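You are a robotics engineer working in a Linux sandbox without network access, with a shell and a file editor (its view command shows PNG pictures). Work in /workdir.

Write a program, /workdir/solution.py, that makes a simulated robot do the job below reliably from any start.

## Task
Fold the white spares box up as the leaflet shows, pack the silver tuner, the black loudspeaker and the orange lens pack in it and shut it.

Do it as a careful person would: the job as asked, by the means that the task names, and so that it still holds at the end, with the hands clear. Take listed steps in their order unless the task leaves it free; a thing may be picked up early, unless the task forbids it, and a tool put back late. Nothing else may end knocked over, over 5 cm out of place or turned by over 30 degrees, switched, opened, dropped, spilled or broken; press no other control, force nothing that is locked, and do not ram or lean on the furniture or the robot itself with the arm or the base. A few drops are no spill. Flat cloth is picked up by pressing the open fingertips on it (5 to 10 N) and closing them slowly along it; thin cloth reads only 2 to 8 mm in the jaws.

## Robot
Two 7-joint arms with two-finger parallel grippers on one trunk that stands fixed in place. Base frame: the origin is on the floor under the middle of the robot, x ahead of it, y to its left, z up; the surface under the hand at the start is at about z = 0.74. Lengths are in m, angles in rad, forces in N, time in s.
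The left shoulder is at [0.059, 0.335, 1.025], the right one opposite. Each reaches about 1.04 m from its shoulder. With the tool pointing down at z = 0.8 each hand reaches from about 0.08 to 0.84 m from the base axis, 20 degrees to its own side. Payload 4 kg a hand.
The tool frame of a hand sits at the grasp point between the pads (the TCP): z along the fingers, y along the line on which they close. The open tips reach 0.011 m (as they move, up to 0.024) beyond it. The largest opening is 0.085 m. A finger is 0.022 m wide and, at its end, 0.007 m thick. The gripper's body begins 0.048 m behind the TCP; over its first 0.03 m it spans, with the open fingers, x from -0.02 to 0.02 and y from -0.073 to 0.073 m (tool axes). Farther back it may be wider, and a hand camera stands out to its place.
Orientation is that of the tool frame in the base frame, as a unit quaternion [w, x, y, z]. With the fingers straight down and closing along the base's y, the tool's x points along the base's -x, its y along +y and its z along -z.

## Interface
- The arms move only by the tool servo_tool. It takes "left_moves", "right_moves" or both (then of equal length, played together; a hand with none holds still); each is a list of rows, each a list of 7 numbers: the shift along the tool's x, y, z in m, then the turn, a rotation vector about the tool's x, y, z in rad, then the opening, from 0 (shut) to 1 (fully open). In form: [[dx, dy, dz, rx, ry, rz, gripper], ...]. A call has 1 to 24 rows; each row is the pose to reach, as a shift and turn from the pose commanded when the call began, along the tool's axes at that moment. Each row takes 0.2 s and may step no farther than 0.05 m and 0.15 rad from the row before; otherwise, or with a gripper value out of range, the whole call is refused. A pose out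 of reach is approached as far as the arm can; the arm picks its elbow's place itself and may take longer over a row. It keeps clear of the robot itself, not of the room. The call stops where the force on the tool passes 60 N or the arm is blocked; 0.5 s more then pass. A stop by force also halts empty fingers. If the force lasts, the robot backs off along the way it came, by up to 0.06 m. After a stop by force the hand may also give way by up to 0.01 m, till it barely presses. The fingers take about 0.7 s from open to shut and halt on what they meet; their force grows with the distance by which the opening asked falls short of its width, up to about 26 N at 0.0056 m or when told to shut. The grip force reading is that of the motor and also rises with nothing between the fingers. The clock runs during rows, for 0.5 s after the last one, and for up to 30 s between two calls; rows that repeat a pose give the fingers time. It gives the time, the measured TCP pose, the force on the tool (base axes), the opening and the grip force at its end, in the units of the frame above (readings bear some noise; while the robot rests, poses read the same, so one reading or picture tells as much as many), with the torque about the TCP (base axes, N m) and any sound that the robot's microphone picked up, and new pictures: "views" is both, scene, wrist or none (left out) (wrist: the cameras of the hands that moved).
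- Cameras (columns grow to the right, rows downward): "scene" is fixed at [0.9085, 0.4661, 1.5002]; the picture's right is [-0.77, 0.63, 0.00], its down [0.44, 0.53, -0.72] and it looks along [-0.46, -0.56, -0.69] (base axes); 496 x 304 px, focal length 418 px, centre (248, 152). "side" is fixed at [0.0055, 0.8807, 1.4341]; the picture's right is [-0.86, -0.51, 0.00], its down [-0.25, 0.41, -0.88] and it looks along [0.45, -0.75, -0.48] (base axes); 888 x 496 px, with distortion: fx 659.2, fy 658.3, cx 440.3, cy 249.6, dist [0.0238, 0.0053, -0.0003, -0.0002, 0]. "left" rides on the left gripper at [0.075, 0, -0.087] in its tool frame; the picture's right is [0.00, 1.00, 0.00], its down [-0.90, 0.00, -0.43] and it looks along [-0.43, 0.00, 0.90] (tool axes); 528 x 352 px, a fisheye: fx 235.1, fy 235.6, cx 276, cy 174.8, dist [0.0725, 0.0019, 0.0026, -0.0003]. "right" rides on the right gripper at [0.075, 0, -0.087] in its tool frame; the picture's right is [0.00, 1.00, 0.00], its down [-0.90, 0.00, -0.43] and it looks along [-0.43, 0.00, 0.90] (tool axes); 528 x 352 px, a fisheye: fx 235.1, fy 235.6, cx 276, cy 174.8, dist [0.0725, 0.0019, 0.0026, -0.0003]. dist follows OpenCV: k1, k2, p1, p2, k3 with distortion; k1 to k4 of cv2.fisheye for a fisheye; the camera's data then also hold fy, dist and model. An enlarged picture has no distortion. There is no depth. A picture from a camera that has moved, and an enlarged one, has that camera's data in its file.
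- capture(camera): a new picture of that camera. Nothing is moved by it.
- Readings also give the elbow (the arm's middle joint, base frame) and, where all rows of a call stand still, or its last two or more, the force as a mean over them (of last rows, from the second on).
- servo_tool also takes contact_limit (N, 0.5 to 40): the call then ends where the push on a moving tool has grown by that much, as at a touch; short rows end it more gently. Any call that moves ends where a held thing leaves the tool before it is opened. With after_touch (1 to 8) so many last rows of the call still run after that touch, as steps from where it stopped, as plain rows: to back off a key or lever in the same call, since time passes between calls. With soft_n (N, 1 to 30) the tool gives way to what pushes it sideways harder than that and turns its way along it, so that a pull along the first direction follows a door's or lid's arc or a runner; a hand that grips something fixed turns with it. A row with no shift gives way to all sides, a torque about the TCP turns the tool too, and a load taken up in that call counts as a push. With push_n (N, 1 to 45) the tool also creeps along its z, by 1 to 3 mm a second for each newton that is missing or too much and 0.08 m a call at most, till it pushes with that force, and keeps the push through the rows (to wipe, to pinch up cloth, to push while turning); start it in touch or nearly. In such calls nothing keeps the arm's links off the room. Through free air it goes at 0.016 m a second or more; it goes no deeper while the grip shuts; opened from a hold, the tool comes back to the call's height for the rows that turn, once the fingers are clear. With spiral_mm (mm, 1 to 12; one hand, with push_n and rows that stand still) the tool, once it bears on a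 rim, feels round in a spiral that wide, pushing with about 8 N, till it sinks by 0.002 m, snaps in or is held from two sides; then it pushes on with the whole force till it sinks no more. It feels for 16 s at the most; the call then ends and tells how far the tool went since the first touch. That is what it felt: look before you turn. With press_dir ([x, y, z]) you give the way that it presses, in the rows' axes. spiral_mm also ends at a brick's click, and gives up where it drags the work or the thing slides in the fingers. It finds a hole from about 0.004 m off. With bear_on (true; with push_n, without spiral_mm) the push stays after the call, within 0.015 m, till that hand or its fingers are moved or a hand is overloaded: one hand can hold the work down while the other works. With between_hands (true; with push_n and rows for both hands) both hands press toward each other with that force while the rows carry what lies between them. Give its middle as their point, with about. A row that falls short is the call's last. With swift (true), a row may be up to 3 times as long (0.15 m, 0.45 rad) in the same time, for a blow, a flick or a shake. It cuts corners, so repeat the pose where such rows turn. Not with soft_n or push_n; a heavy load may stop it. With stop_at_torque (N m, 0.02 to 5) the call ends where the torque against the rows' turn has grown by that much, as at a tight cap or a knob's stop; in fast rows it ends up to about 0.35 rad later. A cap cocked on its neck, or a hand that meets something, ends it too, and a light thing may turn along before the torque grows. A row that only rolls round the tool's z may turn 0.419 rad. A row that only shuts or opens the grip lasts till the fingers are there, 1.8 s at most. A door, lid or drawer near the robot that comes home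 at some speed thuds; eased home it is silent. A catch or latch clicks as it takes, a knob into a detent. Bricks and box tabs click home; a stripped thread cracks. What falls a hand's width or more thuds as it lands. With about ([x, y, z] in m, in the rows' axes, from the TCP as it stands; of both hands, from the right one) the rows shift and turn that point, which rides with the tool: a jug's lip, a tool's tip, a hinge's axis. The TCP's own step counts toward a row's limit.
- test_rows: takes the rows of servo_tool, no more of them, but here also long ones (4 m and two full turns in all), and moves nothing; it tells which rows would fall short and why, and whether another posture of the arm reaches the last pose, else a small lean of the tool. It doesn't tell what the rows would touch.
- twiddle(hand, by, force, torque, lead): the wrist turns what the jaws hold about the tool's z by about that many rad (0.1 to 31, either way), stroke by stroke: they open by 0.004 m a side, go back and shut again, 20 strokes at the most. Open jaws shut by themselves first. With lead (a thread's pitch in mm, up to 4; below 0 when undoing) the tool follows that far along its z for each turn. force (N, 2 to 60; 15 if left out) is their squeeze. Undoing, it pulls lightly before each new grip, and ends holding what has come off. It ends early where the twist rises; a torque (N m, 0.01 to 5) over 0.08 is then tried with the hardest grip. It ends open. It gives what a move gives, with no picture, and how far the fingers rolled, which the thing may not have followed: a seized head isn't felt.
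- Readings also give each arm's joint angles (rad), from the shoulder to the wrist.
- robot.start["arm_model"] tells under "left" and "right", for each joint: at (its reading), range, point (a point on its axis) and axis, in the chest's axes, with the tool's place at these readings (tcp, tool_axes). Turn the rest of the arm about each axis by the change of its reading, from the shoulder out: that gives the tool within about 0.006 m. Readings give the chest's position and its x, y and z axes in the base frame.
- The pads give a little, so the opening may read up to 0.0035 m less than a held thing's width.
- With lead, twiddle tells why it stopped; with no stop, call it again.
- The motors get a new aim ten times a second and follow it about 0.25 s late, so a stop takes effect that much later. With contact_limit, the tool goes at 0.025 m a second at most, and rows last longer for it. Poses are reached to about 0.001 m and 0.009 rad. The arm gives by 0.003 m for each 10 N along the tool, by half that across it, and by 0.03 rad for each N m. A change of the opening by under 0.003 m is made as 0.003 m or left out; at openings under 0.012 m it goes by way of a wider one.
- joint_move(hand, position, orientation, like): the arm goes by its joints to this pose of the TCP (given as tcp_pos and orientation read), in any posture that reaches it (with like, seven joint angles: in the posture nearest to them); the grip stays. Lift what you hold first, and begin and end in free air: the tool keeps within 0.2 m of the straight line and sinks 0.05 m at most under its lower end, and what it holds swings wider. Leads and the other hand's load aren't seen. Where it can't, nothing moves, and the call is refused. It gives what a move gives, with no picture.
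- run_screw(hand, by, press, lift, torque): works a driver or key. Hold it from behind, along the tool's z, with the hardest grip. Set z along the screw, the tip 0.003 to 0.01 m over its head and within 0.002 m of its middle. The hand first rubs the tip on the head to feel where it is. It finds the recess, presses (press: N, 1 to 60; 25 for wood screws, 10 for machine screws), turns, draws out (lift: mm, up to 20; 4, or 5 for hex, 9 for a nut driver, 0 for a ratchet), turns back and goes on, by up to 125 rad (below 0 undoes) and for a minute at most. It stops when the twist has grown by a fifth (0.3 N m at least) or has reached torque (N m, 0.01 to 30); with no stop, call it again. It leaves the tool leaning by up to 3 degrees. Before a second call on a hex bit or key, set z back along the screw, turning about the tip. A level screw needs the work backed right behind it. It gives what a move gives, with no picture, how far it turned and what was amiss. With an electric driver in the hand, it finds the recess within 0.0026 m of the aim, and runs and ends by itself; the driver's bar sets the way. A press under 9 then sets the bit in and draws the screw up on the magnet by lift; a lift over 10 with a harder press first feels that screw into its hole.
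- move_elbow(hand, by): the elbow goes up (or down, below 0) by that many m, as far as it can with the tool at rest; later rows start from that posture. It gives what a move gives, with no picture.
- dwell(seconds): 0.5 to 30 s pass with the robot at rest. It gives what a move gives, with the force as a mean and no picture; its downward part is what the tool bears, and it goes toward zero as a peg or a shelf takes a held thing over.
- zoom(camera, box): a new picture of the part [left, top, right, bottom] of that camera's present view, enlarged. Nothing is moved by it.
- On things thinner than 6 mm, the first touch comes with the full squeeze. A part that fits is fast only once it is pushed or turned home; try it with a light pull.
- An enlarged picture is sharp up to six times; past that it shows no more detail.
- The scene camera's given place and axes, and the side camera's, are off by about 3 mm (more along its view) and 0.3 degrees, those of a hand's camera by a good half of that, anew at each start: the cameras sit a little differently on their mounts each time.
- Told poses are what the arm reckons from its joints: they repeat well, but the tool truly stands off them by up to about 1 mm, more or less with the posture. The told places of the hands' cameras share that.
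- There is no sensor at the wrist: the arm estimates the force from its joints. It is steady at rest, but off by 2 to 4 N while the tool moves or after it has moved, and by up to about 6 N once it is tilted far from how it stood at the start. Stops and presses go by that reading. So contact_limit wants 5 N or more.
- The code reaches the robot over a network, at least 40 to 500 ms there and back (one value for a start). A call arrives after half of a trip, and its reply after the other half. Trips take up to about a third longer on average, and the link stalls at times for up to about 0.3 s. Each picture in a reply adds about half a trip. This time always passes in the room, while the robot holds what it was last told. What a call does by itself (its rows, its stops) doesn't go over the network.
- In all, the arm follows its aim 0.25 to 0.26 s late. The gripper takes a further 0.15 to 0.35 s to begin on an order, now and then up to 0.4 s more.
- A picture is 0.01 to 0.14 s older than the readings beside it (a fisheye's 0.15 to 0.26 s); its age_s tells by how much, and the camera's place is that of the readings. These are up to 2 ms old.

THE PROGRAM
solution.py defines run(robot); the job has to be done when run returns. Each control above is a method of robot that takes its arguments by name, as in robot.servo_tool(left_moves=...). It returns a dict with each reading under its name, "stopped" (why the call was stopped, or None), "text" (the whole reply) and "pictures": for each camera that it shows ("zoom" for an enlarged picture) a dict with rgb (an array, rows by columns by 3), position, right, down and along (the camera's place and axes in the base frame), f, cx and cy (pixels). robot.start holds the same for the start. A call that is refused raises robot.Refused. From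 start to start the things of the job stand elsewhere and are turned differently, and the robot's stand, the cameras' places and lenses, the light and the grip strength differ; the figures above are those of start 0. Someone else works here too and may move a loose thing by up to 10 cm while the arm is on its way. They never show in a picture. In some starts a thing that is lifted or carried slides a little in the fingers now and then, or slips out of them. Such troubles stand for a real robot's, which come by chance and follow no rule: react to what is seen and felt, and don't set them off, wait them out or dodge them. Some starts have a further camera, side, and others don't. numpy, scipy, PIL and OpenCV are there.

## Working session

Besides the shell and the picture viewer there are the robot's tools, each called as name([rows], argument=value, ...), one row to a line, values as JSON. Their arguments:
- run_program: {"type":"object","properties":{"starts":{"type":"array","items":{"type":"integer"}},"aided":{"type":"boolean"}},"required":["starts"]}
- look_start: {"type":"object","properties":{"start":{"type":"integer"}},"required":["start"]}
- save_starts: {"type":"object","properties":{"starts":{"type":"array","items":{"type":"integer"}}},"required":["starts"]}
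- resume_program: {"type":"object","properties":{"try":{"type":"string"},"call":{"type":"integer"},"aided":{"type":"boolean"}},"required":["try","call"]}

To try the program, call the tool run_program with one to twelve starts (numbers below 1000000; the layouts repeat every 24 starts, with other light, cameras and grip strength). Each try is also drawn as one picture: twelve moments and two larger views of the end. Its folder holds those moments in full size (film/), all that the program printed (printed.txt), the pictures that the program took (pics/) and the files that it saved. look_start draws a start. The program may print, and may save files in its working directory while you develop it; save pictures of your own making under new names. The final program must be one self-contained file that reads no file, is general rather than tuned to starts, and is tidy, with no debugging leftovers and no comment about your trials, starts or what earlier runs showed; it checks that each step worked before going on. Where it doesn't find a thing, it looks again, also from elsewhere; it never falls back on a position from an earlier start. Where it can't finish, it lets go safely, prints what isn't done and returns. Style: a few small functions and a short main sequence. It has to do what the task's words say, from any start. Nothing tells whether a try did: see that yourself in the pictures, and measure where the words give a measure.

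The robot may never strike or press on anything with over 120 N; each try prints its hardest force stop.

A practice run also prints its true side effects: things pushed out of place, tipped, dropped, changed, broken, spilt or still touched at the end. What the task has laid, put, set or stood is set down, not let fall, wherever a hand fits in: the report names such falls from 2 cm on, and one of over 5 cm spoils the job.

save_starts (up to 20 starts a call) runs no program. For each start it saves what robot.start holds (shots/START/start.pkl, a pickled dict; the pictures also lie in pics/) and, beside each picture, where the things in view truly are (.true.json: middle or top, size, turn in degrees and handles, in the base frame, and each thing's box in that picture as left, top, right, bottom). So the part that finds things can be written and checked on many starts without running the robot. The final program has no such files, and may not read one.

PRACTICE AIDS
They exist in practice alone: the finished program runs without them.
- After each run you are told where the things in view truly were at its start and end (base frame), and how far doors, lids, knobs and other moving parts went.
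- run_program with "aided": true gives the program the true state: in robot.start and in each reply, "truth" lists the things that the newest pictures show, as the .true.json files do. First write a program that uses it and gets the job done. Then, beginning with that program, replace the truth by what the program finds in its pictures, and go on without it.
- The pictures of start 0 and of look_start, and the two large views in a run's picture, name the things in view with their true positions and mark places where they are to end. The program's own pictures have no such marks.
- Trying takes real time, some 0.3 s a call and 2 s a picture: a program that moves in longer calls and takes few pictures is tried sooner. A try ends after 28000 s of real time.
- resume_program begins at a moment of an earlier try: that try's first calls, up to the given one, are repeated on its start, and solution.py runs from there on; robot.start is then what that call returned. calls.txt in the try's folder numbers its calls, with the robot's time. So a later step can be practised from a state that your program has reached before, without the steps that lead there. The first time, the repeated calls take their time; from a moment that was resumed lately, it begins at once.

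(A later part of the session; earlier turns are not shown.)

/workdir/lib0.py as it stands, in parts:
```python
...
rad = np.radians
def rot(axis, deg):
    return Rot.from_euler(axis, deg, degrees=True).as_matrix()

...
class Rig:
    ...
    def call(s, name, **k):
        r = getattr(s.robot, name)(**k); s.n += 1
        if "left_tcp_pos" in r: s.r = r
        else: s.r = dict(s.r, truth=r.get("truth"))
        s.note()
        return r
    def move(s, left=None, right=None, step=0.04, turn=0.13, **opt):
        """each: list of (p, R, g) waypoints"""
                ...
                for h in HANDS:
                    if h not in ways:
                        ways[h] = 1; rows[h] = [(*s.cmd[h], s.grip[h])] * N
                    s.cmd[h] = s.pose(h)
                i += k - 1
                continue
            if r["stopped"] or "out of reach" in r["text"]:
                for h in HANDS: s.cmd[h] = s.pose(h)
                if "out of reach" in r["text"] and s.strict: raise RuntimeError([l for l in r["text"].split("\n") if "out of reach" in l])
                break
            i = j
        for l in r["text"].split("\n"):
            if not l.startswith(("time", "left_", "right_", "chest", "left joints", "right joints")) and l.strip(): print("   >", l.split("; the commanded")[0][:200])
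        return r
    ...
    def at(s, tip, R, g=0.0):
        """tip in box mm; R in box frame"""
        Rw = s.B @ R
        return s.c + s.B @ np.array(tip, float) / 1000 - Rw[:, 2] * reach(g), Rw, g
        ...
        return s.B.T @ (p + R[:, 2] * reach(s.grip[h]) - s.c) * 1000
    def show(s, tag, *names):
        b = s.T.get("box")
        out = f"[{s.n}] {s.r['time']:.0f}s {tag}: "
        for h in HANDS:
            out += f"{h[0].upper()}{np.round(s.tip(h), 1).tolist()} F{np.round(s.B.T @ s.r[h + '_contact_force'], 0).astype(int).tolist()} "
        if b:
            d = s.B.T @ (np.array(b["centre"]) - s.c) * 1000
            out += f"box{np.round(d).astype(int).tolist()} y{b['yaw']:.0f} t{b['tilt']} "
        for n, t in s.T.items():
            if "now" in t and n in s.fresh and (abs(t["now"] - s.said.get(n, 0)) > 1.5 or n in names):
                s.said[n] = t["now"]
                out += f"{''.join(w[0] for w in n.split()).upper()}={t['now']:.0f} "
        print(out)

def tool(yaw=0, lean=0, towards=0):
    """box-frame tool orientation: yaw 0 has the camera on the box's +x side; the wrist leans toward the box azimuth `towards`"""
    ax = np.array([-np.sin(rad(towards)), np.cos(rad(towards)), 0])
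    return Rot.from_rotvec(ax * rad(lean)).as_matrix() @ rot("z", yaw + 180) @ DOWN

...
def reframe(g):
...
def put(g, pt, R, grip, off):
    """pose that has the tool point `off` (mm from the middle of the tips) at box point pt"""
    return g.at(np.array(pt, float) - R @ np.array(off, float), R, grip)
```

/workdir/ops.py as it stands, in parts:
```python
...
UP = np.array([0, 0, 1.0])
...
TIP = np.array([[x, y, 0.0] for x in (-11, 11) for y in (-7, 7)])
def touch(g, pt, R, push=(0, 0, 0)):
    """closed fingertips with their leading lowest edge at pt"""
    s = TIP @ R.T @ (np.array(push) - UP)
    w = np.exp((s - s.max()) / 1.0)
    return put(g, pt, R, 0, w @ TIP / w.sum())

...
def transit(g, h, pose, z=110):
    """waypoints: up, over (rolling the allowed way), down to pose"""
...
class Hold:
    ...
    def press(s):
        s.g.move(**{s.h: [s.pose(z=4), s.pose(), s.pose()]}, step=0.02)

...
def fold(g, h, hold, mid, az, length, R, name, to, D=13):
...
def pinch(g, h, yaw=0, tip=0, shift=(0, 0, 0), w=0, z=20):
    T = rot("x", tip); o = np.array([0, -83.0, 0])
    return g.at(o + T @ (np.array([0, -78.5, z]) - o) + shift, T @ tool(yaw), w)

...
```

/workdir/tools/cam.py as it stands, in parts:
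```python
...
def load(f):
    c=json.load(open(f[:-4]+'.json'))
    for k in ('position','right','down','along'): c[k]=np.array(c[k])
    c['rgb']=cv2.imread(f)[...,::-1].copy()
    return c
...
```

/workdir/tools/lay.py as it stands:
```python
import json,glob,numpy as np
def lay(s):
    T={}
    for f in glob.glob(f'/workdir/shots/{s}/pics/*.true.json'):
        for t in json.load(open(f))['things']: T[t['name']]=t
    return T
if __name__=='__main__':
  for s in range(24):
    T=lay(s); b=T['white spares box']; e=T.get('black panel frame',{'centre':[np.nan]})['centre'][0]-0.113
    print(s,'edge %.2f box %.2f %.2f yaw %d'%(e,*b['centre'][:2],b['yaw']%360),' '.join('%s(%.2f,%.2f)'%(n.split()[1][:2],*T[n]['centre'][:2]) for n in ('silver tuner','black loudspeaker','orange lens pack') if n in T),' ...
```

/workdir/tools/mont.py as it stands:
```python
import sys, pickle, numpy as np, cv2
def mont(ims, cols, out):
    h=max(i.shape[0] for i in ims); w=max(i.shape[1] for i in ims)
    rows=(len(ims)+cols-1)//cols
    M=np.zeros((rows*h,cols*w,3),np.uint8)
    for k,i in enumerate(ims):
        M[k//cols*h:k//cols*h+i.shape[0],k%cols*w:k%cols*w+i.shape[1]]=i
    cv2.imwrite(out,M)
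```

View /workdir/start0/pics/000_side.png

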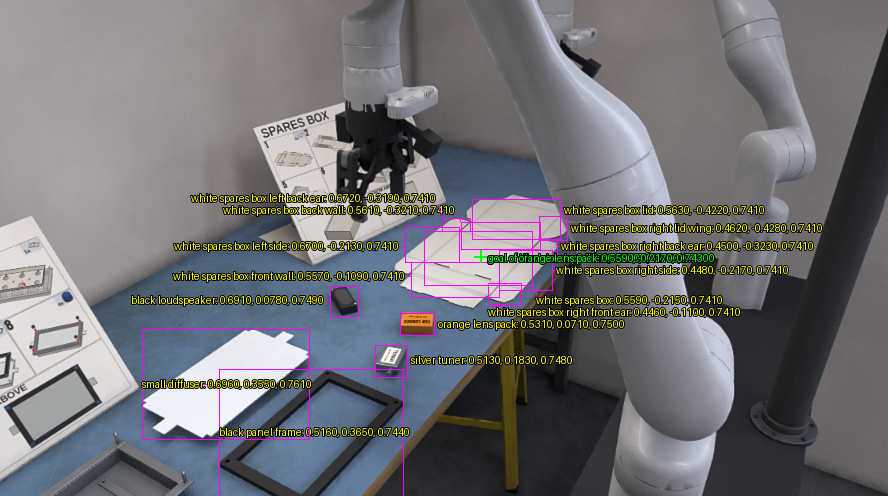

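```bash
cd /workdir; ls view pics runs/045_start0 runs/045_start0/pics; cat tools/zz.py; cat runs/033_start0/solution.py | sed -n '/^def run/,$p'; python3 tools/lay.py
```

```text
pics:

runs/045_start0:
calls.txt
film
film.png
pics
printed.txt
solution.py

runs/045_start0/pics:
140_side.json
140_side.png
141_scene.json
141_scene.png
143_side.json
143_side.png

view:
a.png
b.png
m_left0.png
m_left1.png
m_right0.png
m_right1.png
m_scene0.png
m_scene1.png
import sys,glob; sys.path.insert(0,'/workdir/tools')
from mont import *
# zz.py [run] [cols] [width] [indices]
run=sorted(glob.glob('/workdir/runs/*'))[-1] if len(sys.argv)<2 or sys.argv[1]=='-' else glob.glob(f'/workdir/runs/{sys.argv[1]}*')[0]
cols=int(sys.argv[2]) if len(sys.argv)>2 else 3; W=int(sys.argv[3]) if len(sys.argv)>3 else 500
fs=[f for f in sorted(glob.glob(run+'/pics/*.png')) if '/000_' not in f]
if len(sys.argv)>4: fs=[fs[i] for i in eval(sys.argv[4])]
ims=[]
for f in fs:
    i=cv2.imread(f); i=cv2.resize(i,None,fx=W/i.shape[1],fy=W/i.shape[1],interpolation=cv2.INTER_AREA)
    i=((i/255.)**0.8*255).astype(np.uint8)
    cv2.putText(i,f.split('/')[-1][:-4],(3,14),0,0.45,(0,255,255)); ims.append(i)
print(run,len(fs)); mont(ims,cols,'/workdir/view/a.png')
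def run(robot):
    g = Rig(robot); reframe(g)
    H = Hold(g, "right", (-25, 15), 110, -70); R = tool(0, 8, -90)
    g.move(right=transit(g, "right", H.pose(z=20)), left=transit(g, "left", touch(g, [146, 0, 20], R, (-1, 0, 0))))
    H.press(); reframe(g)
    lift_edge(g, "left", H, (86.5, 0), 0, 49.2, R, "right side"); reframe(g)
    fold_over(g, "left", H, (86.5, 0), 0, 49.2, R, "right side", 161)
    H2 = Hold(g, "left", (15, -25), -80, 100); R = tool(180, 8, 90); reframe(g)
    g.move(right=[H.pose(z=10), H.pose(z=90)])
    g.move(left=transit(g, "left", H2.pose(z=20)), right=transit(g, "right", touch(g, [-146, 0, 20], R, (1, 0, 0))))
    H2.press(); g.show("hold"); reframe(g)
    lift_edge(g, "right", H2, (-86.5, 0), 180, 49.2, R, "left side"); reframe(g)
    fold_over(g, "right", H2, (-86.5, 0), 180, 49.2, R, "left side", 161); reframe(g)
    ear(g, "right", -1, 1, tool(-180, 8, 90), "left back ear"); reframe(g)
    ear(g, "right", 1, 1, tool(0, 8, 90), "right back ear"); reframe(g)
    g.move(left=[H2.pose(z=10), H2.pose(z=90)]); reframe(g)
    H = Hold(g, "right", (0, 35), 90, -270, lean=15)
    g.move(left=transit(g, "left", g.at([0, -170, 100], tool(0, 15, -90))))
    g.move(right=transit(g, "right", H.pose(z=20))); H.press(); g.show("hold"); reframe(g)
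    ear(g, "left", 1, -1, tool(0, 8, -90), "right front ear"); reframe(g)
    ear(g, "left", -1, -1, tool(0, 30, -90), "left front ear"); reframe(g)
    g.move(right=[H.pose(z=10), H.pose(z=20)]); g.show("end")
0 edge 0.40 box 0.56 -0.21 yaw 181 tu(0.51,0.18) lo(0.69,0.08) le(0.53,0.07) frame y 0.36
1 edge 0.40 box 0.62 -0.09 yaw 133 tu(0.62,0.16) lo(0.71,0.17) le(0.50,0.09) frame y 0.41
2 edge nan box 0.51 -0.28 yaw 188 tu(0.44,-0.00) lo(0.52,0.12) le(0.62,-0.03) frame y nan
3 edge nan box 0.56 -0.21 yaw 176 tu(0.44,0.09) lo(0.72,0.01) le(0.53,0.05) frame y nan
4 edge 0.35 box 0.53 -0.11 yaw 152 tu(0.68,0.22) lo(0.48,0.15) le(0.57,0.15) frame y 0.41
5 edge 0.35 box 0.54 -0.27 yaw 147 tu(0.55,0.08) lo(0.69,-0.05) le(0.67,0.05) frame y 0.32
6 edge 0.30 box 0.53 -0.06 yaw 168 tu(0.39,0.23) lo(0.35,0.07) le(0.58,0.19) frame y 0.41
7 edge nan box 0.50 -0.18 yaw 142 tu(0.47,0.06) lo(0.56,0.12) le(0.68,0.07) frame y nan
8 edge 0.35 box 0.50 -0.18 yaw 207 tu(0.50,0.12) lo(0.40,0.14) le(0.69,0.03) frame y 0.36
9 edge 0.40 box 0.58 -0.06 yaw 198 tu(0.57,0.24) lo(0.79,0.24) le(0.71,0.13) frame y 0.41
10 edge 0.40 box 0.63 -0.09 yaw 190 tu(0.49,0.16) lo(0.46,0.23) le(0.73,0.12) frame y 0.47
11 edge 0.40 box 0.60 -0.20 yaw 153 tu(0.46,0.09) lo(0.53,0.17) le(0.80,0.07) frame y 0.36
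12 edge nan box 0.49 -0.12 yaw 174 tu(0.49,0.13) lo(0.39,0.19) le(0.58,0.20) frame y nan
13 edge 0.35 box 0.57 -0.14 yaw 162 tu(0.46,0.19) lo(0.59,0.14) le(0.70,0.18) frame y 0.41
14 edge 0.45 box 0.60 -0.16 yaw 182 tu(0.69,0.13) lo(0.60,0.23) le(0.85,0.10) frame y 0.41
15 edge 0.35 box 0.48 -0.18 yaw 181 tu(0.73,-0.02) lo(0.44,0.07) le(0.63,0.02) frame y 0.27
16 edge 0.45 box 0.59 -0.10 yaw 156 tu(0.73,0.11) lo(0.59,0.15) le(0.87,0.02) frame y 0.32
17 edge 0.45 box 0.60 -0.18 yaw 218 tu(0.77,-0.06) lo(0.66,0.11) le(0.86,0.11) frame y 0.36
18 edge 0.40 box 0.56 -0.05 yaw 168 tu(0.52,0.27) lo(0.68,0.18) le(0.46,0.18) frame y 0.47
19 edge 0.50 box 0.64 -0.21 yaw 194 tu(0.73,0.06) lo(0.81,0.14) le(0.63,0.02) frame y 0.36
20 edge nan box 0.56 -0.07 yaw 211 tu(0.47,0.21) lo(0.59,0.26) le(0.70,0.10) frame y nan
21 edge nan box 0.55 -0.11 yaw 194 tu(0.45,0.19) lo(0.66,0.11) le(0.59,0.28) frame y nan
22 edge 0.45 box 0.64 -0.14 yaw 182 tu(0.53,0.23) lo(0.67,0.17) le(0.76,0.20) frame y 0.41
23 edge 0.45 box 0.68 -0.29 yaw 171 tu(0.56,0.00) lo(0.76,0.00) le(0.54,0.08) frame y 0.27
```

```bash
cd /workdir; cat >> ops.py <<'EOF'

def raise_back(g, h, tip=45, r=95, yaw=-180):
    def P(a, lean, t=0, dr=0, off=0):
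        T = rot("x", t); o = np.array([0, -83.0, 0])
        pt = o + T @ (np.array([0, 81.5, 1.4]) - o) + rot("x", a + t) @ [0, r + dr, -1.4 - off]
        R = tool(yaw, lean, 90)
        n = rot("x", a + t) @ UP
        s = TIP @ R.T @ n; w = np.exp(s - s.max())
        return put(g, pt, R, 0, w @ TIP / w.sum())
    far = P(0, 68, tip, 0, 15); far = (far[0] + g.B @ [0, 0.11, 0.0], *far[1:])
    g.move(left=[pinch(g, "left", tip=t) for t in np.linspace(0, tip, 5)[1:]], turn=0.1); g.show("tipped")
    g.move(**{h: transit(g, h, far, 150) + [P(0, 68, tip, 0, 15)]}); g.show("under")
    ts = np.linspace(tip, 0, 5)
    g.move(left=[pinch(g, "left", tip=t) for t in ts], **{h: [P(tip - t + 2 + (tip - t) * 0.1, 68, t) for t in ts]}, turn=0.08); g.show("level")
    g.move(**{h: [P(a, l) for a, l in ((60, 62), (70, 55), (80, 48), (91, 42), (91, 42))]}, step=0.015); g.show("up")
    g.call("capture", camera="side")
    g.move(**{h: [P(a, l) for a, l in ((70, 55), (50, 68), (35, 70))] + [P(35, 70, 0, 110, 60)]}, step=0.02); g.show("rel")
    g.call("capture", camera="side"); g.show("rel")
EOF
cat > e.py <<'EOF'
def run(robot):
    g = Rig(robot); reframe(g)
    raise_back(g, "right")
EOF
cat lib0.py ops.py e.py > solution.py
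```

```text
(no output)
```

resume_program(try="039_start0", call=93, aided=true)

```text
start 0: the program ran to its end; ended at 189 s after 7 calls; force stops 0; side effects: sb box front is still touched; sb box inner is still touched; picture: runs/046_start0/film.png
truly, at the start (base frame, m): white spares box middle [0.559, -0.215, 0.741], turned -179.0 degrees; silver tuner middle [0.513, 0.183, 0.748], turned 106.0 degrees; white spares box inside top [0.559, -0.217, 0.743], turned -179.0 degrees; black loudspeaker middle [0.691, 0.078, 0.749], turned -34.0 degrees; orange lens pack middle [0.531, 0.071, 0.75], turned 28.0 degrees; white spares box right back ear middle [0.45, -0.323, 0.741], turned to 0.0 degrees (shut 90.0, open 0.0); white spares box right side middle [0.448, -0.217, 0.741], turned to 0.0 degrees (shut 90.0, open 0.0); white spares box back wall middle [0.561, -0.321, 0.741], turned to -0.0 degrees (shut 90.0, open 0.0); white spares box right lid wing middle [0.462, -0.428, 0.741], turned to 0.0 degrees (shut 90.0, open 0.0); black panel frame middle [0.516, 0.365, 0.744], turned -90.0 degrees; white spares box lid middle [0.563, -0.422, 0.741], turned to 0.0 degrees (shut 90.0, open 0.0); white spares box right front ear middle [0.446, -0.11, 0.741], turned to -0.0 degrees (shut 90.0, open 0.0); white spares box front wall middle [0.557, -0.109, 0.741], turned to -0.0 degrees (shut 90.0, open 0.0); white spares box left back ear middle [0.672, -0.319, 0.741], turned to 0.0 degrees (shut 90.0, open 0.0); white spares box left side middle [0.67, -0.213, 0.741], turned to 0.0 degrees (shut 90.0, open 0.0); small diffuser middle [0.696, 0.355, 0.761], turned -90.0 degrees
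truly, at the end (base frame, m): white spares box middle [0.531, -0.107, 0.742], turned -178.0 degrees; silver tuner middle [0.513, 0.183, 0.748], turned 106.0 degrees; white spares box inside top [0.531, -0.109, 0.744], turned -178.0 degrees; black loudspeaker middle [0.691, 0.078, 0.749], turned -34.0 degrees; orange lens pack middle [0.531, 0.071, 0.75], turned 28.0 degrees; white spares box wall top middle [0.528, -0.029, 0.791], turned to 87.6 degrees (shut 90.0, open 0.0); white spares box inner wall middle [0.528, -0.032, 0.767], turned to 93.0 degrees (shut 90.0, open 0.0); white spares box front wall middle [0.528, -0.026, 0.767], turned to 89.7 degrees (shut 90.0, open 0.0); white spares box lid flap middle [0.541, -0.411, 0.742], turned to 0.5 degrees (shut 90.0, open 0.0); white spares box left side middle [0.617, -0.104, 0.767], turned to 90.0 degrees (shut 90.0, open 0.0); white spares box right side middle [0.444, -0.11, 0.767], turned to 90.0 degrees (shut 90.0, open 0.0); white spares box lid middle [0.538, -0.314, 0.745], turned to -7.2 degrees (shut 90.0, open 0.0); white spares box left lid wing middle [0.639, -0.314, 0.745], turned to 0.0 degrees (shut 90.0, open 0.0); white spares box right lid wing middle [0.437, -0.321, 0.745], turned to 0.0 degrees (shut 90.0, open 0.0); white spares box left back ear middle [0.592, -0.184, 0.768], turned to 88.5 degrees (shut 90.0, open 0.0); white spares box right back ear middle [0.475, -0.189, 0.767], turned to 87.1 degrees (shut 90.0, open 0.0)
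truly, parts that move: white spares box right back ear turns from 90 (shut) to 0 (open) degrees: 0 at the start, 0 to 87.2 on the way, 87.1 at the end; white spares box right side turns from 90 (shut) to 0 (open) degrees: 0 at the start, 0 to 90 on the way, 90 at the end; white spares box back wall turns from 90 (shut) to 0 (open) degrees: -0 at the start, -33.1 to 5.1 on the way, 5 at the end; white spares box right lid wing turns from 90 (shut) to 0 (open) degrees: 0 at the start, 0 to 0 on the way, 0 at the end; white spares box lid turns from 90 (shut) to 0 (open) degrees: 0 at the start, -34.4 to 0 on the way, -7.2 at the end; white spares box right front ear turns from 90 (shut) to 0 (open) degrees: -0 at the start, -0 to -0 on the way, -0 at the end; white spares box front wall turns from 90 (shut) to 0 (open) degrees: -0 at the start, -0 to 89.9 on the way, 89.7 at the end; white spares box left back ear turns from 90 (shut) to 0 (open) degrees: 0 at the start, 0 to 88.6 on the way, 88.5 at the end
[1] 175s tipped: L[0.5, -94.7, 17.4] F[-2, 1, -2] R[-38.9, 211.9, 120.9] F[-1, 0, 1] box[1, -26, 58] y-178 t44 WT=88 IW=92 FW=90 LS=90 RS=90 L=-12 LBE=88 BW=-33 
[2] 180s under: L[-0.0, -93.8, 17.8] F[-2, 0, -2] R[0.2, 113.4, 165.2] F[0, 0, -2] box[0, -25, 59] y-178 t44 L=-34 RBE=87 BW=-11 
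[3] 183s level: L[-0.2, -78.0, 20.1] F[1, 0, -1] R[-0.2, 145.6, 67.3] F[-2, 1, -1] box[0, -1, 2] y-178 t0 L=-7 BW=5 
[4] 186s up: L[-0.1, -78.1, 20.1] F[1, 0, -1] R[-0.2, 86.9, 90.9] F[-2, 1, 1] box[0, -1, 2] y-178 t0 
[6] 189s rel: L[-0.1, -77.9, 20.2] F[1, 1, -1] R[-0.2, 288.0, 61.3] F[-1, 1, -1] box[0, -1, 2] y-178 t0 
[7] 189s rel: L[-0.1, -77.9, 20.2] F[1, 1, -1] R[-0.2, 288.0, 61.3] F[-1, 1, -1] box[0, -1, 2] y-178 t0
```

View /workdir/runs/046_start0/film.png

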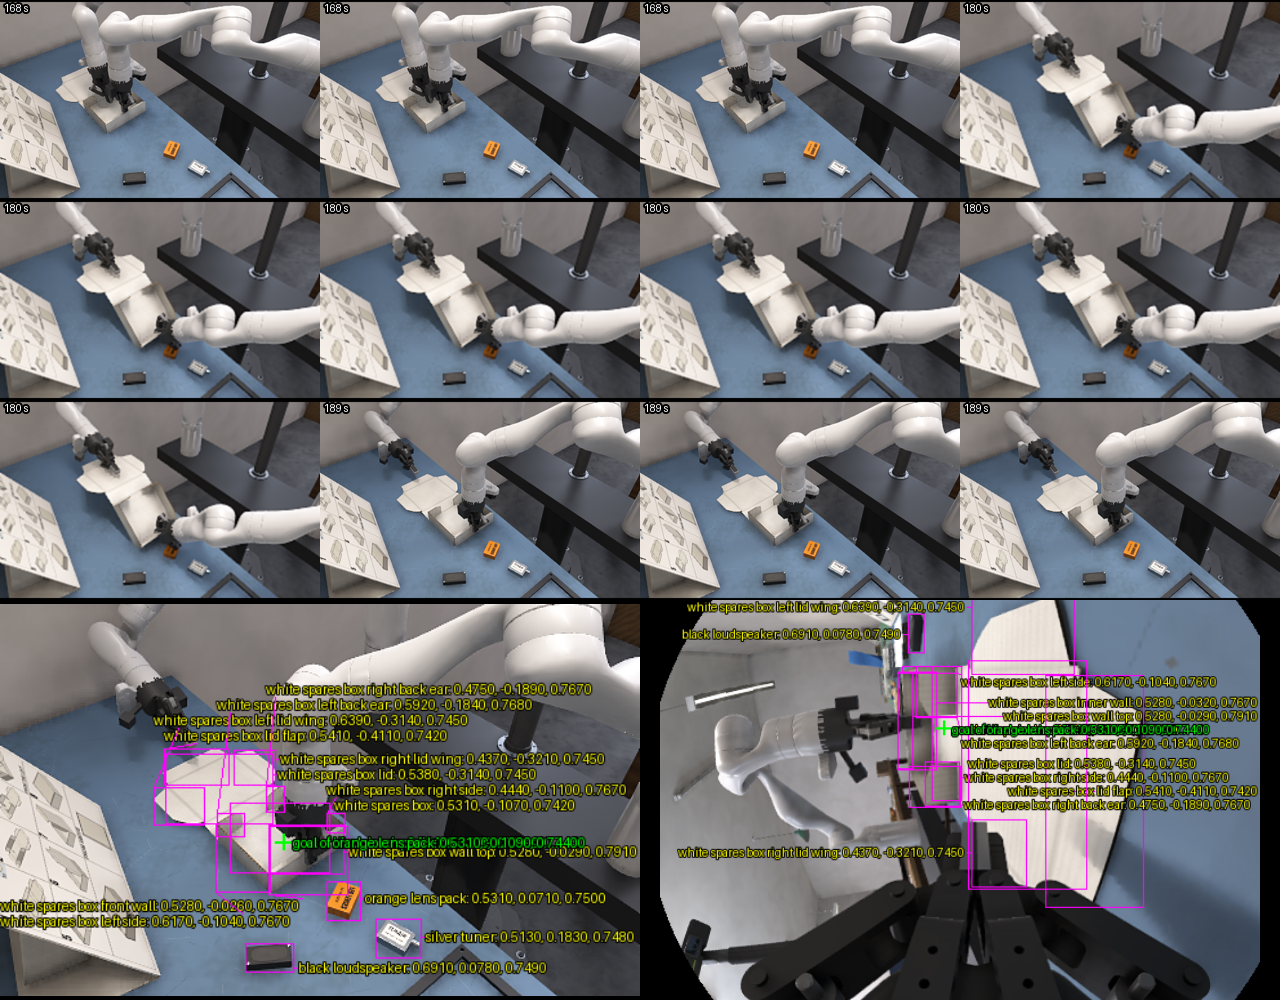

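```bash
cd /workdir; python3 - <<'EOF'
s=open('ops.py').read()
s=s.replace('''    far = P(0, 68, tip, 0, 15); far = (far[0] + g.B @ [0, 0.11, 0.0], *far[1:])
''','''    far = g.at([0, 350, 120], tool(yaw, 68, 90))
    g.move(**{h: transit(g, h, far, 110)})
''').replace('''    g.move(**{h: transit(g, h, far, 150) + [P(0, 68, tip, 0, 15)]}); g.show("under")''','''    g.move(**{h: [P(0, 68, tip, 0, 25)]}); g.show("under")''')
open('ops.py','w').write(s)
EOF
cat lib0.py ops.py e.py > solution.py
```

```text
(no output)
```

resume_program(try="039_start0", call=93, aided=true)

```text
start 0: the program ran to its end; ended at 192 s after 8 calls; force stops 0; side effects: sb box front is still touched; sb box inner is still touched; picture: runs/047_start0/film.png
truly, at the start (base frame, m): white spares box middle [0.559, -0.215, 0.741], turned -179.0 degrees; silver tuner middle [0.513, 0.183, 0.748], turned 106.0 degrees; white spares box inside top [0.559, -0.217, 0.743], turned -179.0 degrees; black loudspeaker middle [0.691, 0.078, 0.749], turned -34.0 degrees; orange lens pack middle [0.531, 0.071, 0.75], turned 28.0 degrees; white spares box right back ear middle [0.45, -0.323, 0.741], turned to 0.0 degrees (shut 90.0, open 0.0); white spares box right side middle [0.448, -0.217, 0.741], turned to 0.0 degrees (shut 90.0, open 0.0); white spares box back wall middle [0.561, -0.321, 0.741], turned to -0.0 degrees (shut 90.0, open 0.0); white spares box right lid wing middle [0.462, -0.428, 0.741], turned to 0.0 degrees (shut 90.0, open 0.0); black panel frame middle [0.516, 0.365, 0.744], turned -90.0 degrees; white spares box lid middle [0.563, -0.422, 0.741], turned to 0.0 degrees (shut 90.0, open 0.0); white spares box right front ear middle [0.446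, -0.11, 0.741], turned to -0.0 degrees (shut 90.0, open 0.0); white spares box front wall middle [0.557, -0.109, 0.741], turned to -0.0 degrees (shut 90.0, open 0.0); white spares box left back ear middle [0.672, -0.319, 0.741], turned to 0.0 degrees (shut 90.0, open 0.0); white spares box left side middle [0.67, -0.213, 0.741], turned to 0.0 degrees (shut 90.0, open 0.0); small diffuser middle [0.696, 0.355, 0.761], turned -90.0 degrees
truly, at the end (base frame, m): white spares box middle [0.531, -0.107, 0.742], turned -178.0 degrees; silver tuner middle [0.513, 0.183, 0.748], turned 106.0 degrees; white spares box inside top [0.531, -0.109, 0.743], turned -178.0 degrees; black loudspeaker middle [0.691, 0.078, 0.749], turned -34.0 degrees; orange lens pack middle [0.531, 0.071, 0.75], turned 28.0 degrees; white spares box wall top middle [0.528, -0.029, 0.791], turned to 88.4 degrees (shut 90.0, open 0.0); white spares box inner wall middle [0.528, -0.032, 0.767], turned to 92.2 degrees (shut 90.0, open 0.0); white spares box front wall middle [0.528, -0.025, 0.766], turned to 89.5 degrees (shut 90.0, open 0.0); white spares box lid flap middle [0.543, -0.38, 0.854], turned to 0.0 degrees (shut 90.0, open 0.0); white spares box left side middle [0.618, -0.103, 0.766], turned to 90.0 degrees (shut 90.0, open 0.0); white spares box right side middle [0.445, -0.111, 0.766], turned to 90.0 degrees (shut 90.0, open 0.0); white spares box lid middle [0.539, -0.297, 0.805], turned to -0.1 degrees (shut 90.0, open 0.0); white spares box right lid wing middle [0.438, -0.304, 0.807], turned to 0.0 degrees (shut 90.0, open 0.0); white spares box left lid wing middle [0.64, -0.295, 0.807], turned to 0.0 degrees (shut 90.0, open 0.0); white spares box left back ear middle [0.593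, -0.183, 0.766], turned to 88.7 degrees (shut 90.0, open 0.0); white spares box right back ear middle [0.476, -0.189, 0.766], turned to 87.3 degrees (shut 90.0, open 0.0)
truly, parts that move: white spares box right back ear turns from 90 (shut) to 0 (open) degrees: 0 at the start, 0 to 89.3 on the way, 87.3 at the end; white spares box right side turns from 90 (shut) to 0 (open) degrees: 0 at the start, 0 to 90 on the way, 90 at the end; white spares box back wall turns from 90 (shut) to 0 (open) degrees: -0 at the start, -2.1 to 84.7 on the way, 84.7 at the end; white spares box right lid wing turns from 90 (shut) to 0 (open) degrees: 0 at the start, 0 to 0 on the way, 0 at the end; white spares box lid turns from 90 (shut) to 0 (open) degrees: 0 at the start, -1 to 11.5 on the way, -0.1 at the end; white spares box right front ear turns from 90 (shut) to 0 (open) degrees: -0 at the start, -0 to -0 on the way, -0 at the end; white spares box front wall turns from 90 (shut) to 0 (open) degrees: -0 at the start, -0 to 90.5 on the way, 89.5 at the end; white spares box left back ear turns from 90 (shut) to 0 (open) degrees: 0 at the start, 0 to 89.3 on the way, 88.7 at the end
   > the right forearm leant on something, up to 57 N
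   > stops so far: 1
   > stopped in row 18 (right hand): the arm was blocked
   > stops so far: 1
[2] 180s tipped: L[-0.5, -93.6, 17.7] F[-2, 1, -2] R[-1.7, 344.9, 125.2] F[-1, 0, -2] box[0, -26, 60] y-178 t45 WT=88 IW=92 FW=90 LS=90 RS=90 LBE=88 RBE=87 BW=-2 
   > stops so far: 1
[3] 182s under: L[0.1, -94.1, 17.2] F[-2, 0, -1] R[-0.3, 121.2, 158.5] F[-2, 1, -1] box[0, -26, 59] y-178 t45 
   > stops so far: 1
[4] 186s level: L[0.1, -79.2, 20.1] F[0, -2, 0] R[-0.5, 145.0, 68.1] F[-1, 3, 2] box[0, -1, 4] y-178 t1 L=12 BW=42 
   > stops so far: 1
[5] 188s up: L[0.5, -78.7, 20.1] F[-1, -1, 0] R[-0.3, 86.9, 92.0] F[0, 1, -2] box[0, -1, 3] y-178 t1 L=7 RBE=89 BW=85 
   > stops so far: 1
[7] 192s rel: L[0.3, -78.5, 20.4] F[-1, 0, -1] R[-0.0, 287.2, 61.7] F[0, 0, -2] box[0, -1, 2] y-178 t0 L=-0 RBE=87 
[8] 192s rel: L[0.3, -78.5, 20.4] F[-1, 0, -1] R[-0.0, 287.2, 61.7] F[0, 0, -2] box[0, -1, 2] y-178 t0
```

View /workdir/runs/047_start0/film.png

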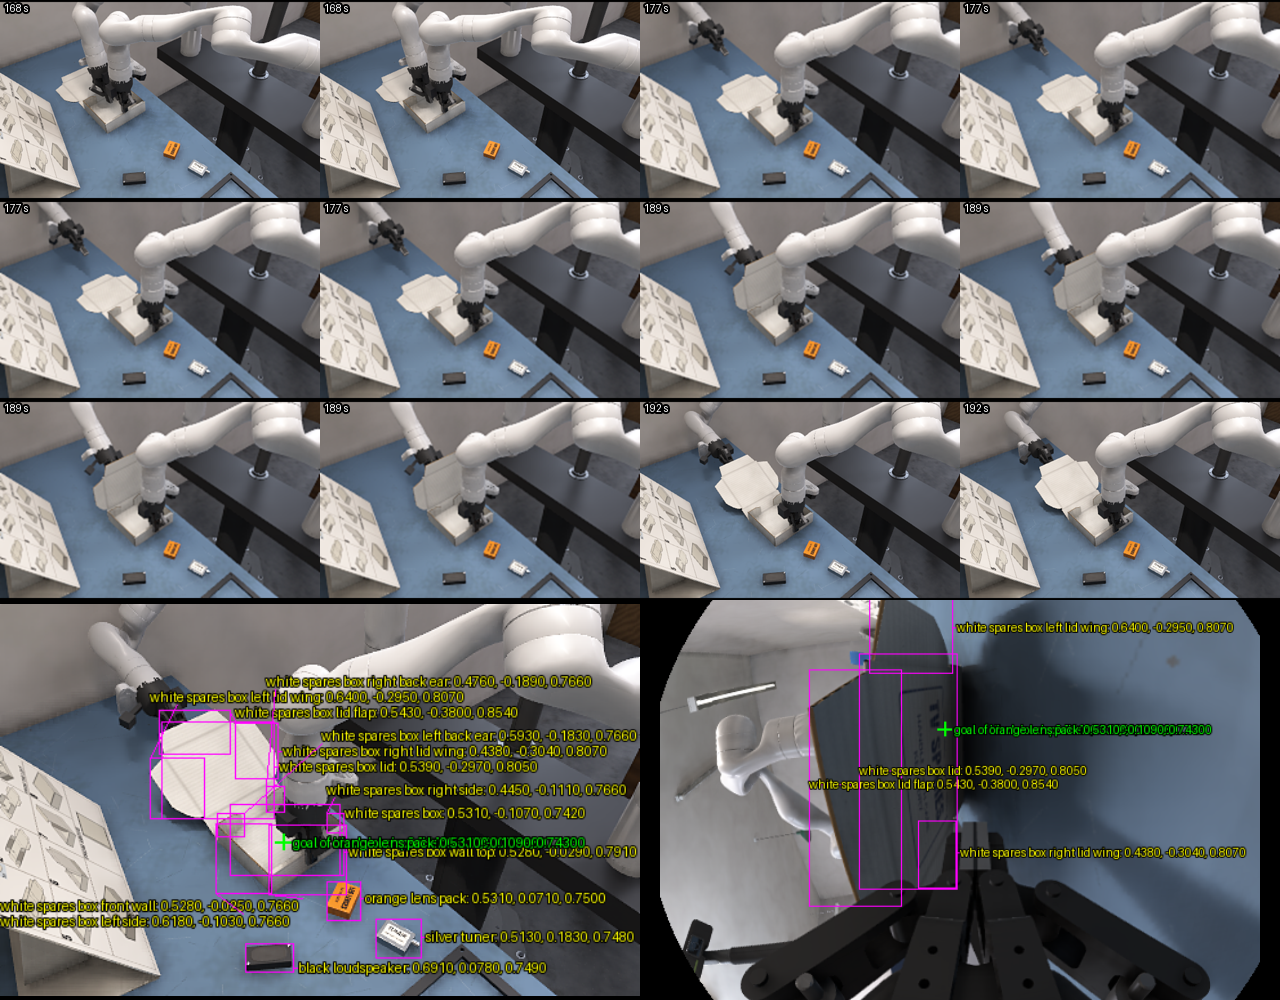

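```bash
cd /workdir; tail -9 runs/047_start0/calls.txt | cut -c1-300; python3 -c "
import pickle,numpy as np
s=pickle.load(open('shots/0/start.pkl','rb'))
print(s.keys())
import json
print(json.dumps(s['arm_model']['right'],default=lambda a:np.round(a,4).tolist()))
print(json.dumps(s['arm_model']['left'],default=lambda a:np.round(a,4).tolist()))
for i in range(24):
    s=pickle.load(open(f'shots/{i}/start.pkl','rb'))
    print(i,np.round(s['chest position'],3) if 'chest position' in s else None,np.round(s['left_tcp_pos'],2),np.round(s['right_tcp_pos'],2), np.round(s['arm_model']['left']['joints'][1]['point'],3) if 'joints' in s['arm_model']['left'] else '', list(s['pictures']))
"
```

```text
93 173.3 s servo_tool
94 177.4 s servo_tool
95 179.6 s servo_tool
96 182.1 s servo_tool
97 186.1 s servo_tool
98 188.5 s servo_tool
99 188.6 s capture
100 191.8 s servo_tool
101 191.8 s capture
dict_keys(['stopped', 'text', 'time', 'left_tcp_pos', 'left_orientation', 'left_contact_force', 'left_torque', 'left_gripper_width', 'left_grip_force', 'left_joint angles', 'left_elbow', 'right_tcp_pos', 'right_orientation', 'right_contact_force', 'right_torque', 'right_gripper_width', 'right_grip_force', 'right_joint angles', 'right_elbow', 'chest position', 'chest axes', 'pictures', 'arm_model'])
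{"at": [-0.73199, 0.63355, -1.46084, 1.55387, 0.62989, 1.51861, 2.4014], "range": [[-3.05433, 3.05433], [-2.19911, 2.19911], [-3.05433, 3.05433], [0.03491, 2.53073], [-3.05433, 3.05433], [-2.04204, 2.04204], [-3.05433, 3.05433]], "point": [[0.06, -0.33, -0.1284], [0.0564, -0.334, 0.0], [0.1448, -0.422, 0.1696], [0.2341, -0.5013, 0.3429], [0.3845, -0.357, 0.3359], [0.4625, -0.2855, 0.3305], [0.4624, -0.2853, 0.163]], "axis": [[0.0, 0.0, 1.0], [0.6684, 0.7438, 0.0], [-0.4404, 0.3957, -0.8059], [-0.5225, 0.617, 0.5884], [-0.7374, -0.6735, 0.0514], [-0.6744, 0.7384, 0.0002], [-0.0004, -0.0007, 1.0]], "slides": [false, false, false, false, false, false, false], "tcp": [0.4625, -0.2852, 0.021], "tool_axes": [[-1.0, 0.0001, -0.0004], [0.0001, 1.0, 0.0007], [0.0004, 0.0007, -1.0]]}
{"at": [-0.17523, 0.46077, -0.72082, 1.36921, 0.30107, 1.4214, 2.60647], "range": [[-3.05433, 3.05433], [-2.19911, 2.19911], [-3.05433, 3.05433], [0.03491, 2.53073], [-3.05433, 3.05433], [-2.04204, 2.04204], [-3.05433, 3.05433]], "point": [[0.06, 0.33, -0.1284], [0.0591, 0.3353, 0.0], [0.1501, 0.3579, 0.1884], [0.2393, 0.3688, 0.3787], [0.4135, 0.2579, 0.3498], [0.5034, 0.2041, 0.3341], [0.5034, 0.2039, 0.1667]], "axis": [[0.0, 0.0, -1.0], [-0.1743, 0.9847, 0.0], [0.4379, 0.0775, 0.8957], [0.4512, 0.8428, -0.2935], [0.8496, -0.5063, -0.1479], [0.5119, 0.859, -0.0003], [0.0006, -0.0007, -1.0]], "slides": [false, false, false, false, false, false, false], "tcp": [0.5035, 0.2038, 0.0246], "tool_axes": [[-1.0, 0.0024, -0.0006], [0.0024, 1.0, -0.0007], [0.0006, -0.0007, -1.0]]}
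0 [-0.    -0.     1.025] [0.5  0.2  1.05] [ 0.46 -0.29  1.05]  ['scene', 'right', 'left', 'side']
1 [ 0.    -0.     1.025] [0.49 0.22 0.98] [ 0.44 -0.13  1.07]  ['scene', 'right', 'left', 'side']
2 [ 0.    -0.     1.025] [0.53 0.14 1.03] [ 0.53 -0.36  0.98]  ['scene', 'right', 'left', 'side']
3 [-0.     0.     1.025] [0.45 0.11 1.07] [ 0.55 -0.31  0.98]  ['scene', 'right', 'left', 'side']
4 [0.    0.    1.025] [0.47 0.27 1.04] [ 0.44 -0.12  1.08]  ['scene', 'right', 'left', 'side']
5 [0.    0.    1.025] [0.44 0.13 1.08] [ 0.48 -0.4   1.07]  ['scene', 'right', 'left', 'side']
6 [-0.     0.     1.025] [0.46 0.29 1.05] [ 0.44 -0.14  1.07]  ['scene', 'right', 'left', 'side']
7 [0.    0.    1.025] [0.45 0.11 1.06] [ 0.47 -0.27  1.03]  ['scene', 'right', 'left', 'side']
8 [-0.     0.     1.025] [0.54 0.24 0.99] [ 0.49 -0.24  1.04]  ['scene', 'right', 'left', 'side']
9 [-0.    -0.     1.025] [0.46 0.3  1.08] [ 0.44 -0.13  1.04]  ['scene', 'right', 'left', 'side']
10 [0.    0.    1.025] [0.53 0.33 1.01] [ 0.52 -0.17  0.98]  ['scene', 'right', 'left', 'side']
11 [ 0.    -0.     1.025] [0.51 0.19 0.99] [ 0.5  -0.22  0.99]  ['scene', 'right', 'left', 'side']
12 [-0.    -0.     1.025] [0.46 0.29 1.07] [ 0.53 -0.1   0.99]  ['scene', 'right', 'left', 'side']
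13 [-0.    -0.     1.025] [0.51 0.18 0.98] [ 0.49 -0.24  1.07]  ['scene', 'right', 'left', 'side']
14 [-0.    -0.     1.025] [0.49 0.24 1.05] [ 0.5  -0.21  1.06]  ['scene', 'right', 'left', 'side']
15 [ 0.    -0.     1.025] [0.43 0.17 1.06] [ 0.47 -0.28  1.02]  ['scene', 'right', 'left', 'side']
16 [-0.    -0.     1.025] [0.51 0.18 1.02] [ 0.48 -0.26  0.99]  ['scene', 'right', 'left', 'side']
17 [-0.     0.     1.025] [0.51 0.18 1.03] [ 0.5  -0.21  0.98]  ['scene', 'right', 'left', 'side']
18 [-0.     0.     1.025] [0.51 0.39 1.03] [ 0.52 -0.15  1.02]  ['scene', 'right', 'left', 'side']
19 [0.    0.    1.025] [0.5  0.21 1.01] [ 0.46 -0.3   1.02]  ['scene', 'right', 'left', 'side']
20 [ 0.    -0.     1.025] [0.41 0.2  1.08] [ 0.54 -0.09  1.01]  ['scene', 'right', 'left', 'side']
21 [ 0.    -0.     1.025] [0.42 0.18 1.08] [ 0.42 -0.18  1.08]  ['scene', 'right', 'left', 'side']
22 [0.    0.    1.025] [0.49 0.32 1.06] [ 0.52 -0.15  0.99]  ['scene', 'right', 'left', 'side']
23 [ 0.    -0.     1.025] [0.53 0.13 0.98] [ 0.44 -0.32  1.07]  ['scene', 'right', 'left', 'side']
```

```bash
cd /workdir; cat tools/cam.py; cat > tools/top.py <<'EOF'
import sys,pickle; sys.path.insert(0,'/workdir/tools')
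import numpy as np, cv2
from mont import mont
def project(c, P):
    d = np.asarray(P, float) - c["position"]
    x, y, z = d @ np.array(c["right"]), d @ np.array(c["down"]), d @ np.array(c["along"])
    if c.get("model") == "fisheye":
        r = np.hypot(x, y) + 1e-12; t = np.arctan2(r, z); k = c["dist"]
        s = t * (1 + k[0] * t**2 + k[1] * t**4 + k[2] * t**6 + k[3] * t**8) / r
        u, v = x * s, y * s
    else:
        u, v = x / z, y / z
        if c.get("dist") is not None:
            k=c["dist"]; r2=u*u+v*v; s=1+k[0]*r2+k[1]*r2*r2; u,v=u*s,v*s
        u=np.where(z>0,u,1e3)
    return np.stack([c["cx"] + c["f"] * u, c["cy"] + c.get("fy", c["f"]) * v], -1)
def top(c, x0=0.2,x1=1.2,y0=-1.0,y1=0.6,res=0.0025,z=0.74):
    X,Y=np.meshgrid(np.arange(x1,x0,-res),np.arange(y1,y0,-res),indexing='ij')
    uv=project(c,np.dstack([X,Y,np.full_like(X,z)])).astype(np.float32)
    im=cv2.remap(np.ascontiguousarray(c['rgb'][:,:,::-1]),uv[...,0],uv[...,1],cv2.INTER_LINEAR)
    for y in np.arange(-1,1,0.1):
        j=int((y1-y)/res); cv2.line(im,(j,0),(j,6),(0,255,255)); cv2.putText(im,f'{y:.1f}',(j-12,16),0,0.3,(0,255,255))
    for x in np.arange(0,1.5,0.1):
        i=int((x1-x)/res); cv2.line(im,(0,i),(6,i),(0,255,255)); cv2.putText(im,f'{x:.1f}',(8,i+3),0,0.3,(0,255,255))
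    return im
if __name__=='__main__':
    ims=[]
    for n in eval(sys.argv[1]):
        s=pickle.load(open(f'/workdir/shots/{n}/start.pkl','rb'))
        for k in sys.argv[2].split(','): ims.append(top(s['pictures'][k]))
    mont(ims,2,'/workdir/view/a.png')
EOF
python3 tools/top.py "[0,18,23]" scene,right
```

```text
import numpy as np, cv2, json
def load(f):
    c=json.load(open(f[:-4]+'.json'))
    for k in ('position','right','down','along'): c[k]=np.array(c[k])
    c['rgb']=cv2.imread(f)[...,::-1].copy()
    return c
def project(c,P):
    d=np.asarray(P,float)-c['position']
    x,y,z=d@c['right'],d@c['down'],d@c['along']
    if c.get('model')=='fisheye':
        r=np.hypot(x,y)+1e-12; t=np.arctan2(r,z); k=c['dist']
        s=t*(1+k[0]*t**2+k[1]*t**4+k[2]*t**6+k[3]*t**8)/r
        u,v=x*s,y*s
    else:
        u,v=x/z,y/z
        if 'dist' in c:
            k=c['dist']; r2=u*u+v*v; s=1+k[0]*r2+k[1]*r2*r2
            u,v=u*s+2*k[2]*u*v+k[3]*(r2+2*u*u),v*s+k[2]*(r2+2*v*v)+2*k[3]*u*v
    return np.stack([c['cx']+c['f']*u,c['cy']+c.get('fy',c['f'])*v],-1)
```

View /workdir/view/a.png

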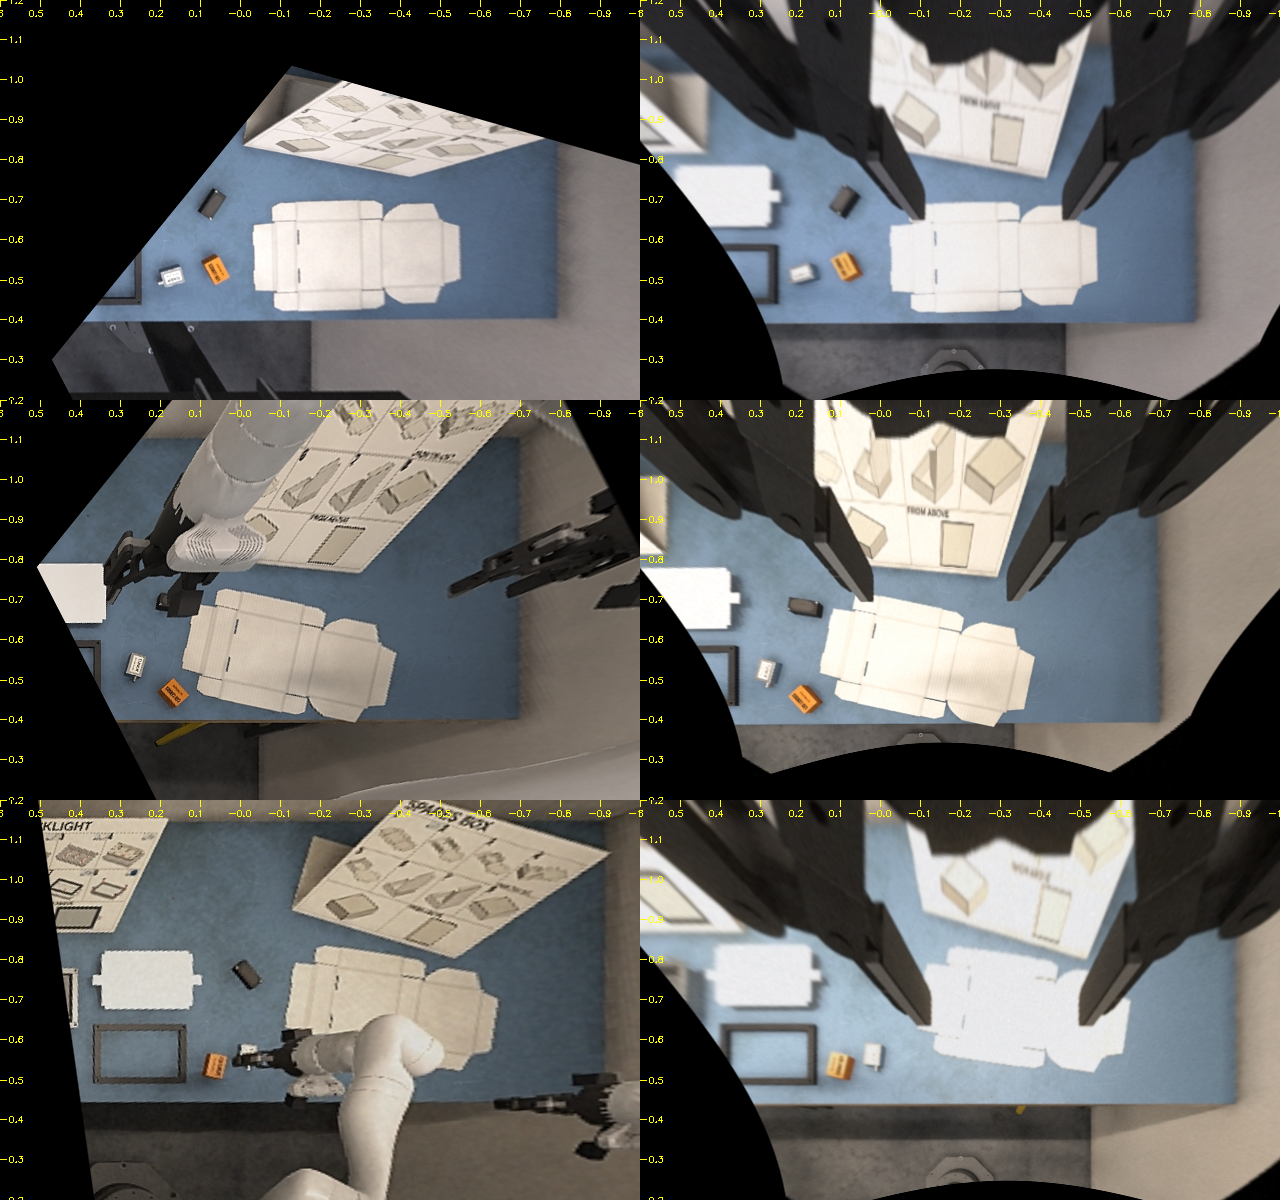

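```bash
cd /workdir; cat > e.py <<'EOF'
def run(robot):
    g = Rig(robot); reframe(g)
    g.move(right=[g.at([0, 310, 50], tool(-180, 45, 90)), g.at([0, 345, 50], tool(-180, 20, 90)), g.at([0, 350, 130], tool(-180, 15, 90))])
    g.move(left=[pinch(g, "left", w=0.4)] * 3 + [pinch(g, "left", w=0.4, z=80)])
    H = Hold(g, "left", (0, 195), -90, 0, lean=35)
    Q = lambda a: touch(g, [0, 81.5 + 113.5 * np.cos(rad(a)), 113.5 * np.sin(rad(a)) + 3], H.R)
    g.move(left=[Q(90), Q(70), Q(45)]); g.show("free")
    g.move(left=[Q(a) for a in (30, 20, 10, 1)], step=0.015); H.press(); g.show("flat")
    g.call("capture", camera="side"); g.show("flat")
    p = g.T["lid"]; print(g.B.T @ (np.array(p["centre"]) - g.c))
    fold(g, "right", H, (82, 210), 0, 42, tool(-180, 25, 90), "right lid wing", 167)
    fold(g, "right", H, (-82, 210), 180, 42, tool(-180, 25, 90), "left lid wing", 167)
    fold(g, "right", H, (0, 283.6), 90, 40.6, tool(-270), "lid flap", 170)
    g.move(left=[Q(a) for a in (0, 10, 20, 30, 45, 60)], step=0.015); g.show("free")
    g.call("capture", camera="side"); g.show("end")
EOF
python3 - <<'EOF'
s=open('/workdir/lib0.py').read()
s=s.replace('''if not l.startswith(("time",''','''if not l.startswith(("stops so", "time",''')
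s=s.replace('''        for l in r["text"].split("\\n"):''','''        if "right" in ways: s.ymin = min(getattr(s, "ymin", 0), r["right_elbow"][1])
        for l in r["text"].split("\\n"):''')
s=s.replace('''def show(s, tag, *names):''','''def show(s, tag, *names):
        if getattr(s, "eyes", None): s.call("capture", camera=s.eyes)''')
open('/workdir/lib0.py','w').write(s)
EOF
cat lib0.py ops.py e.py > solution.py
```

```text
(no output)
```

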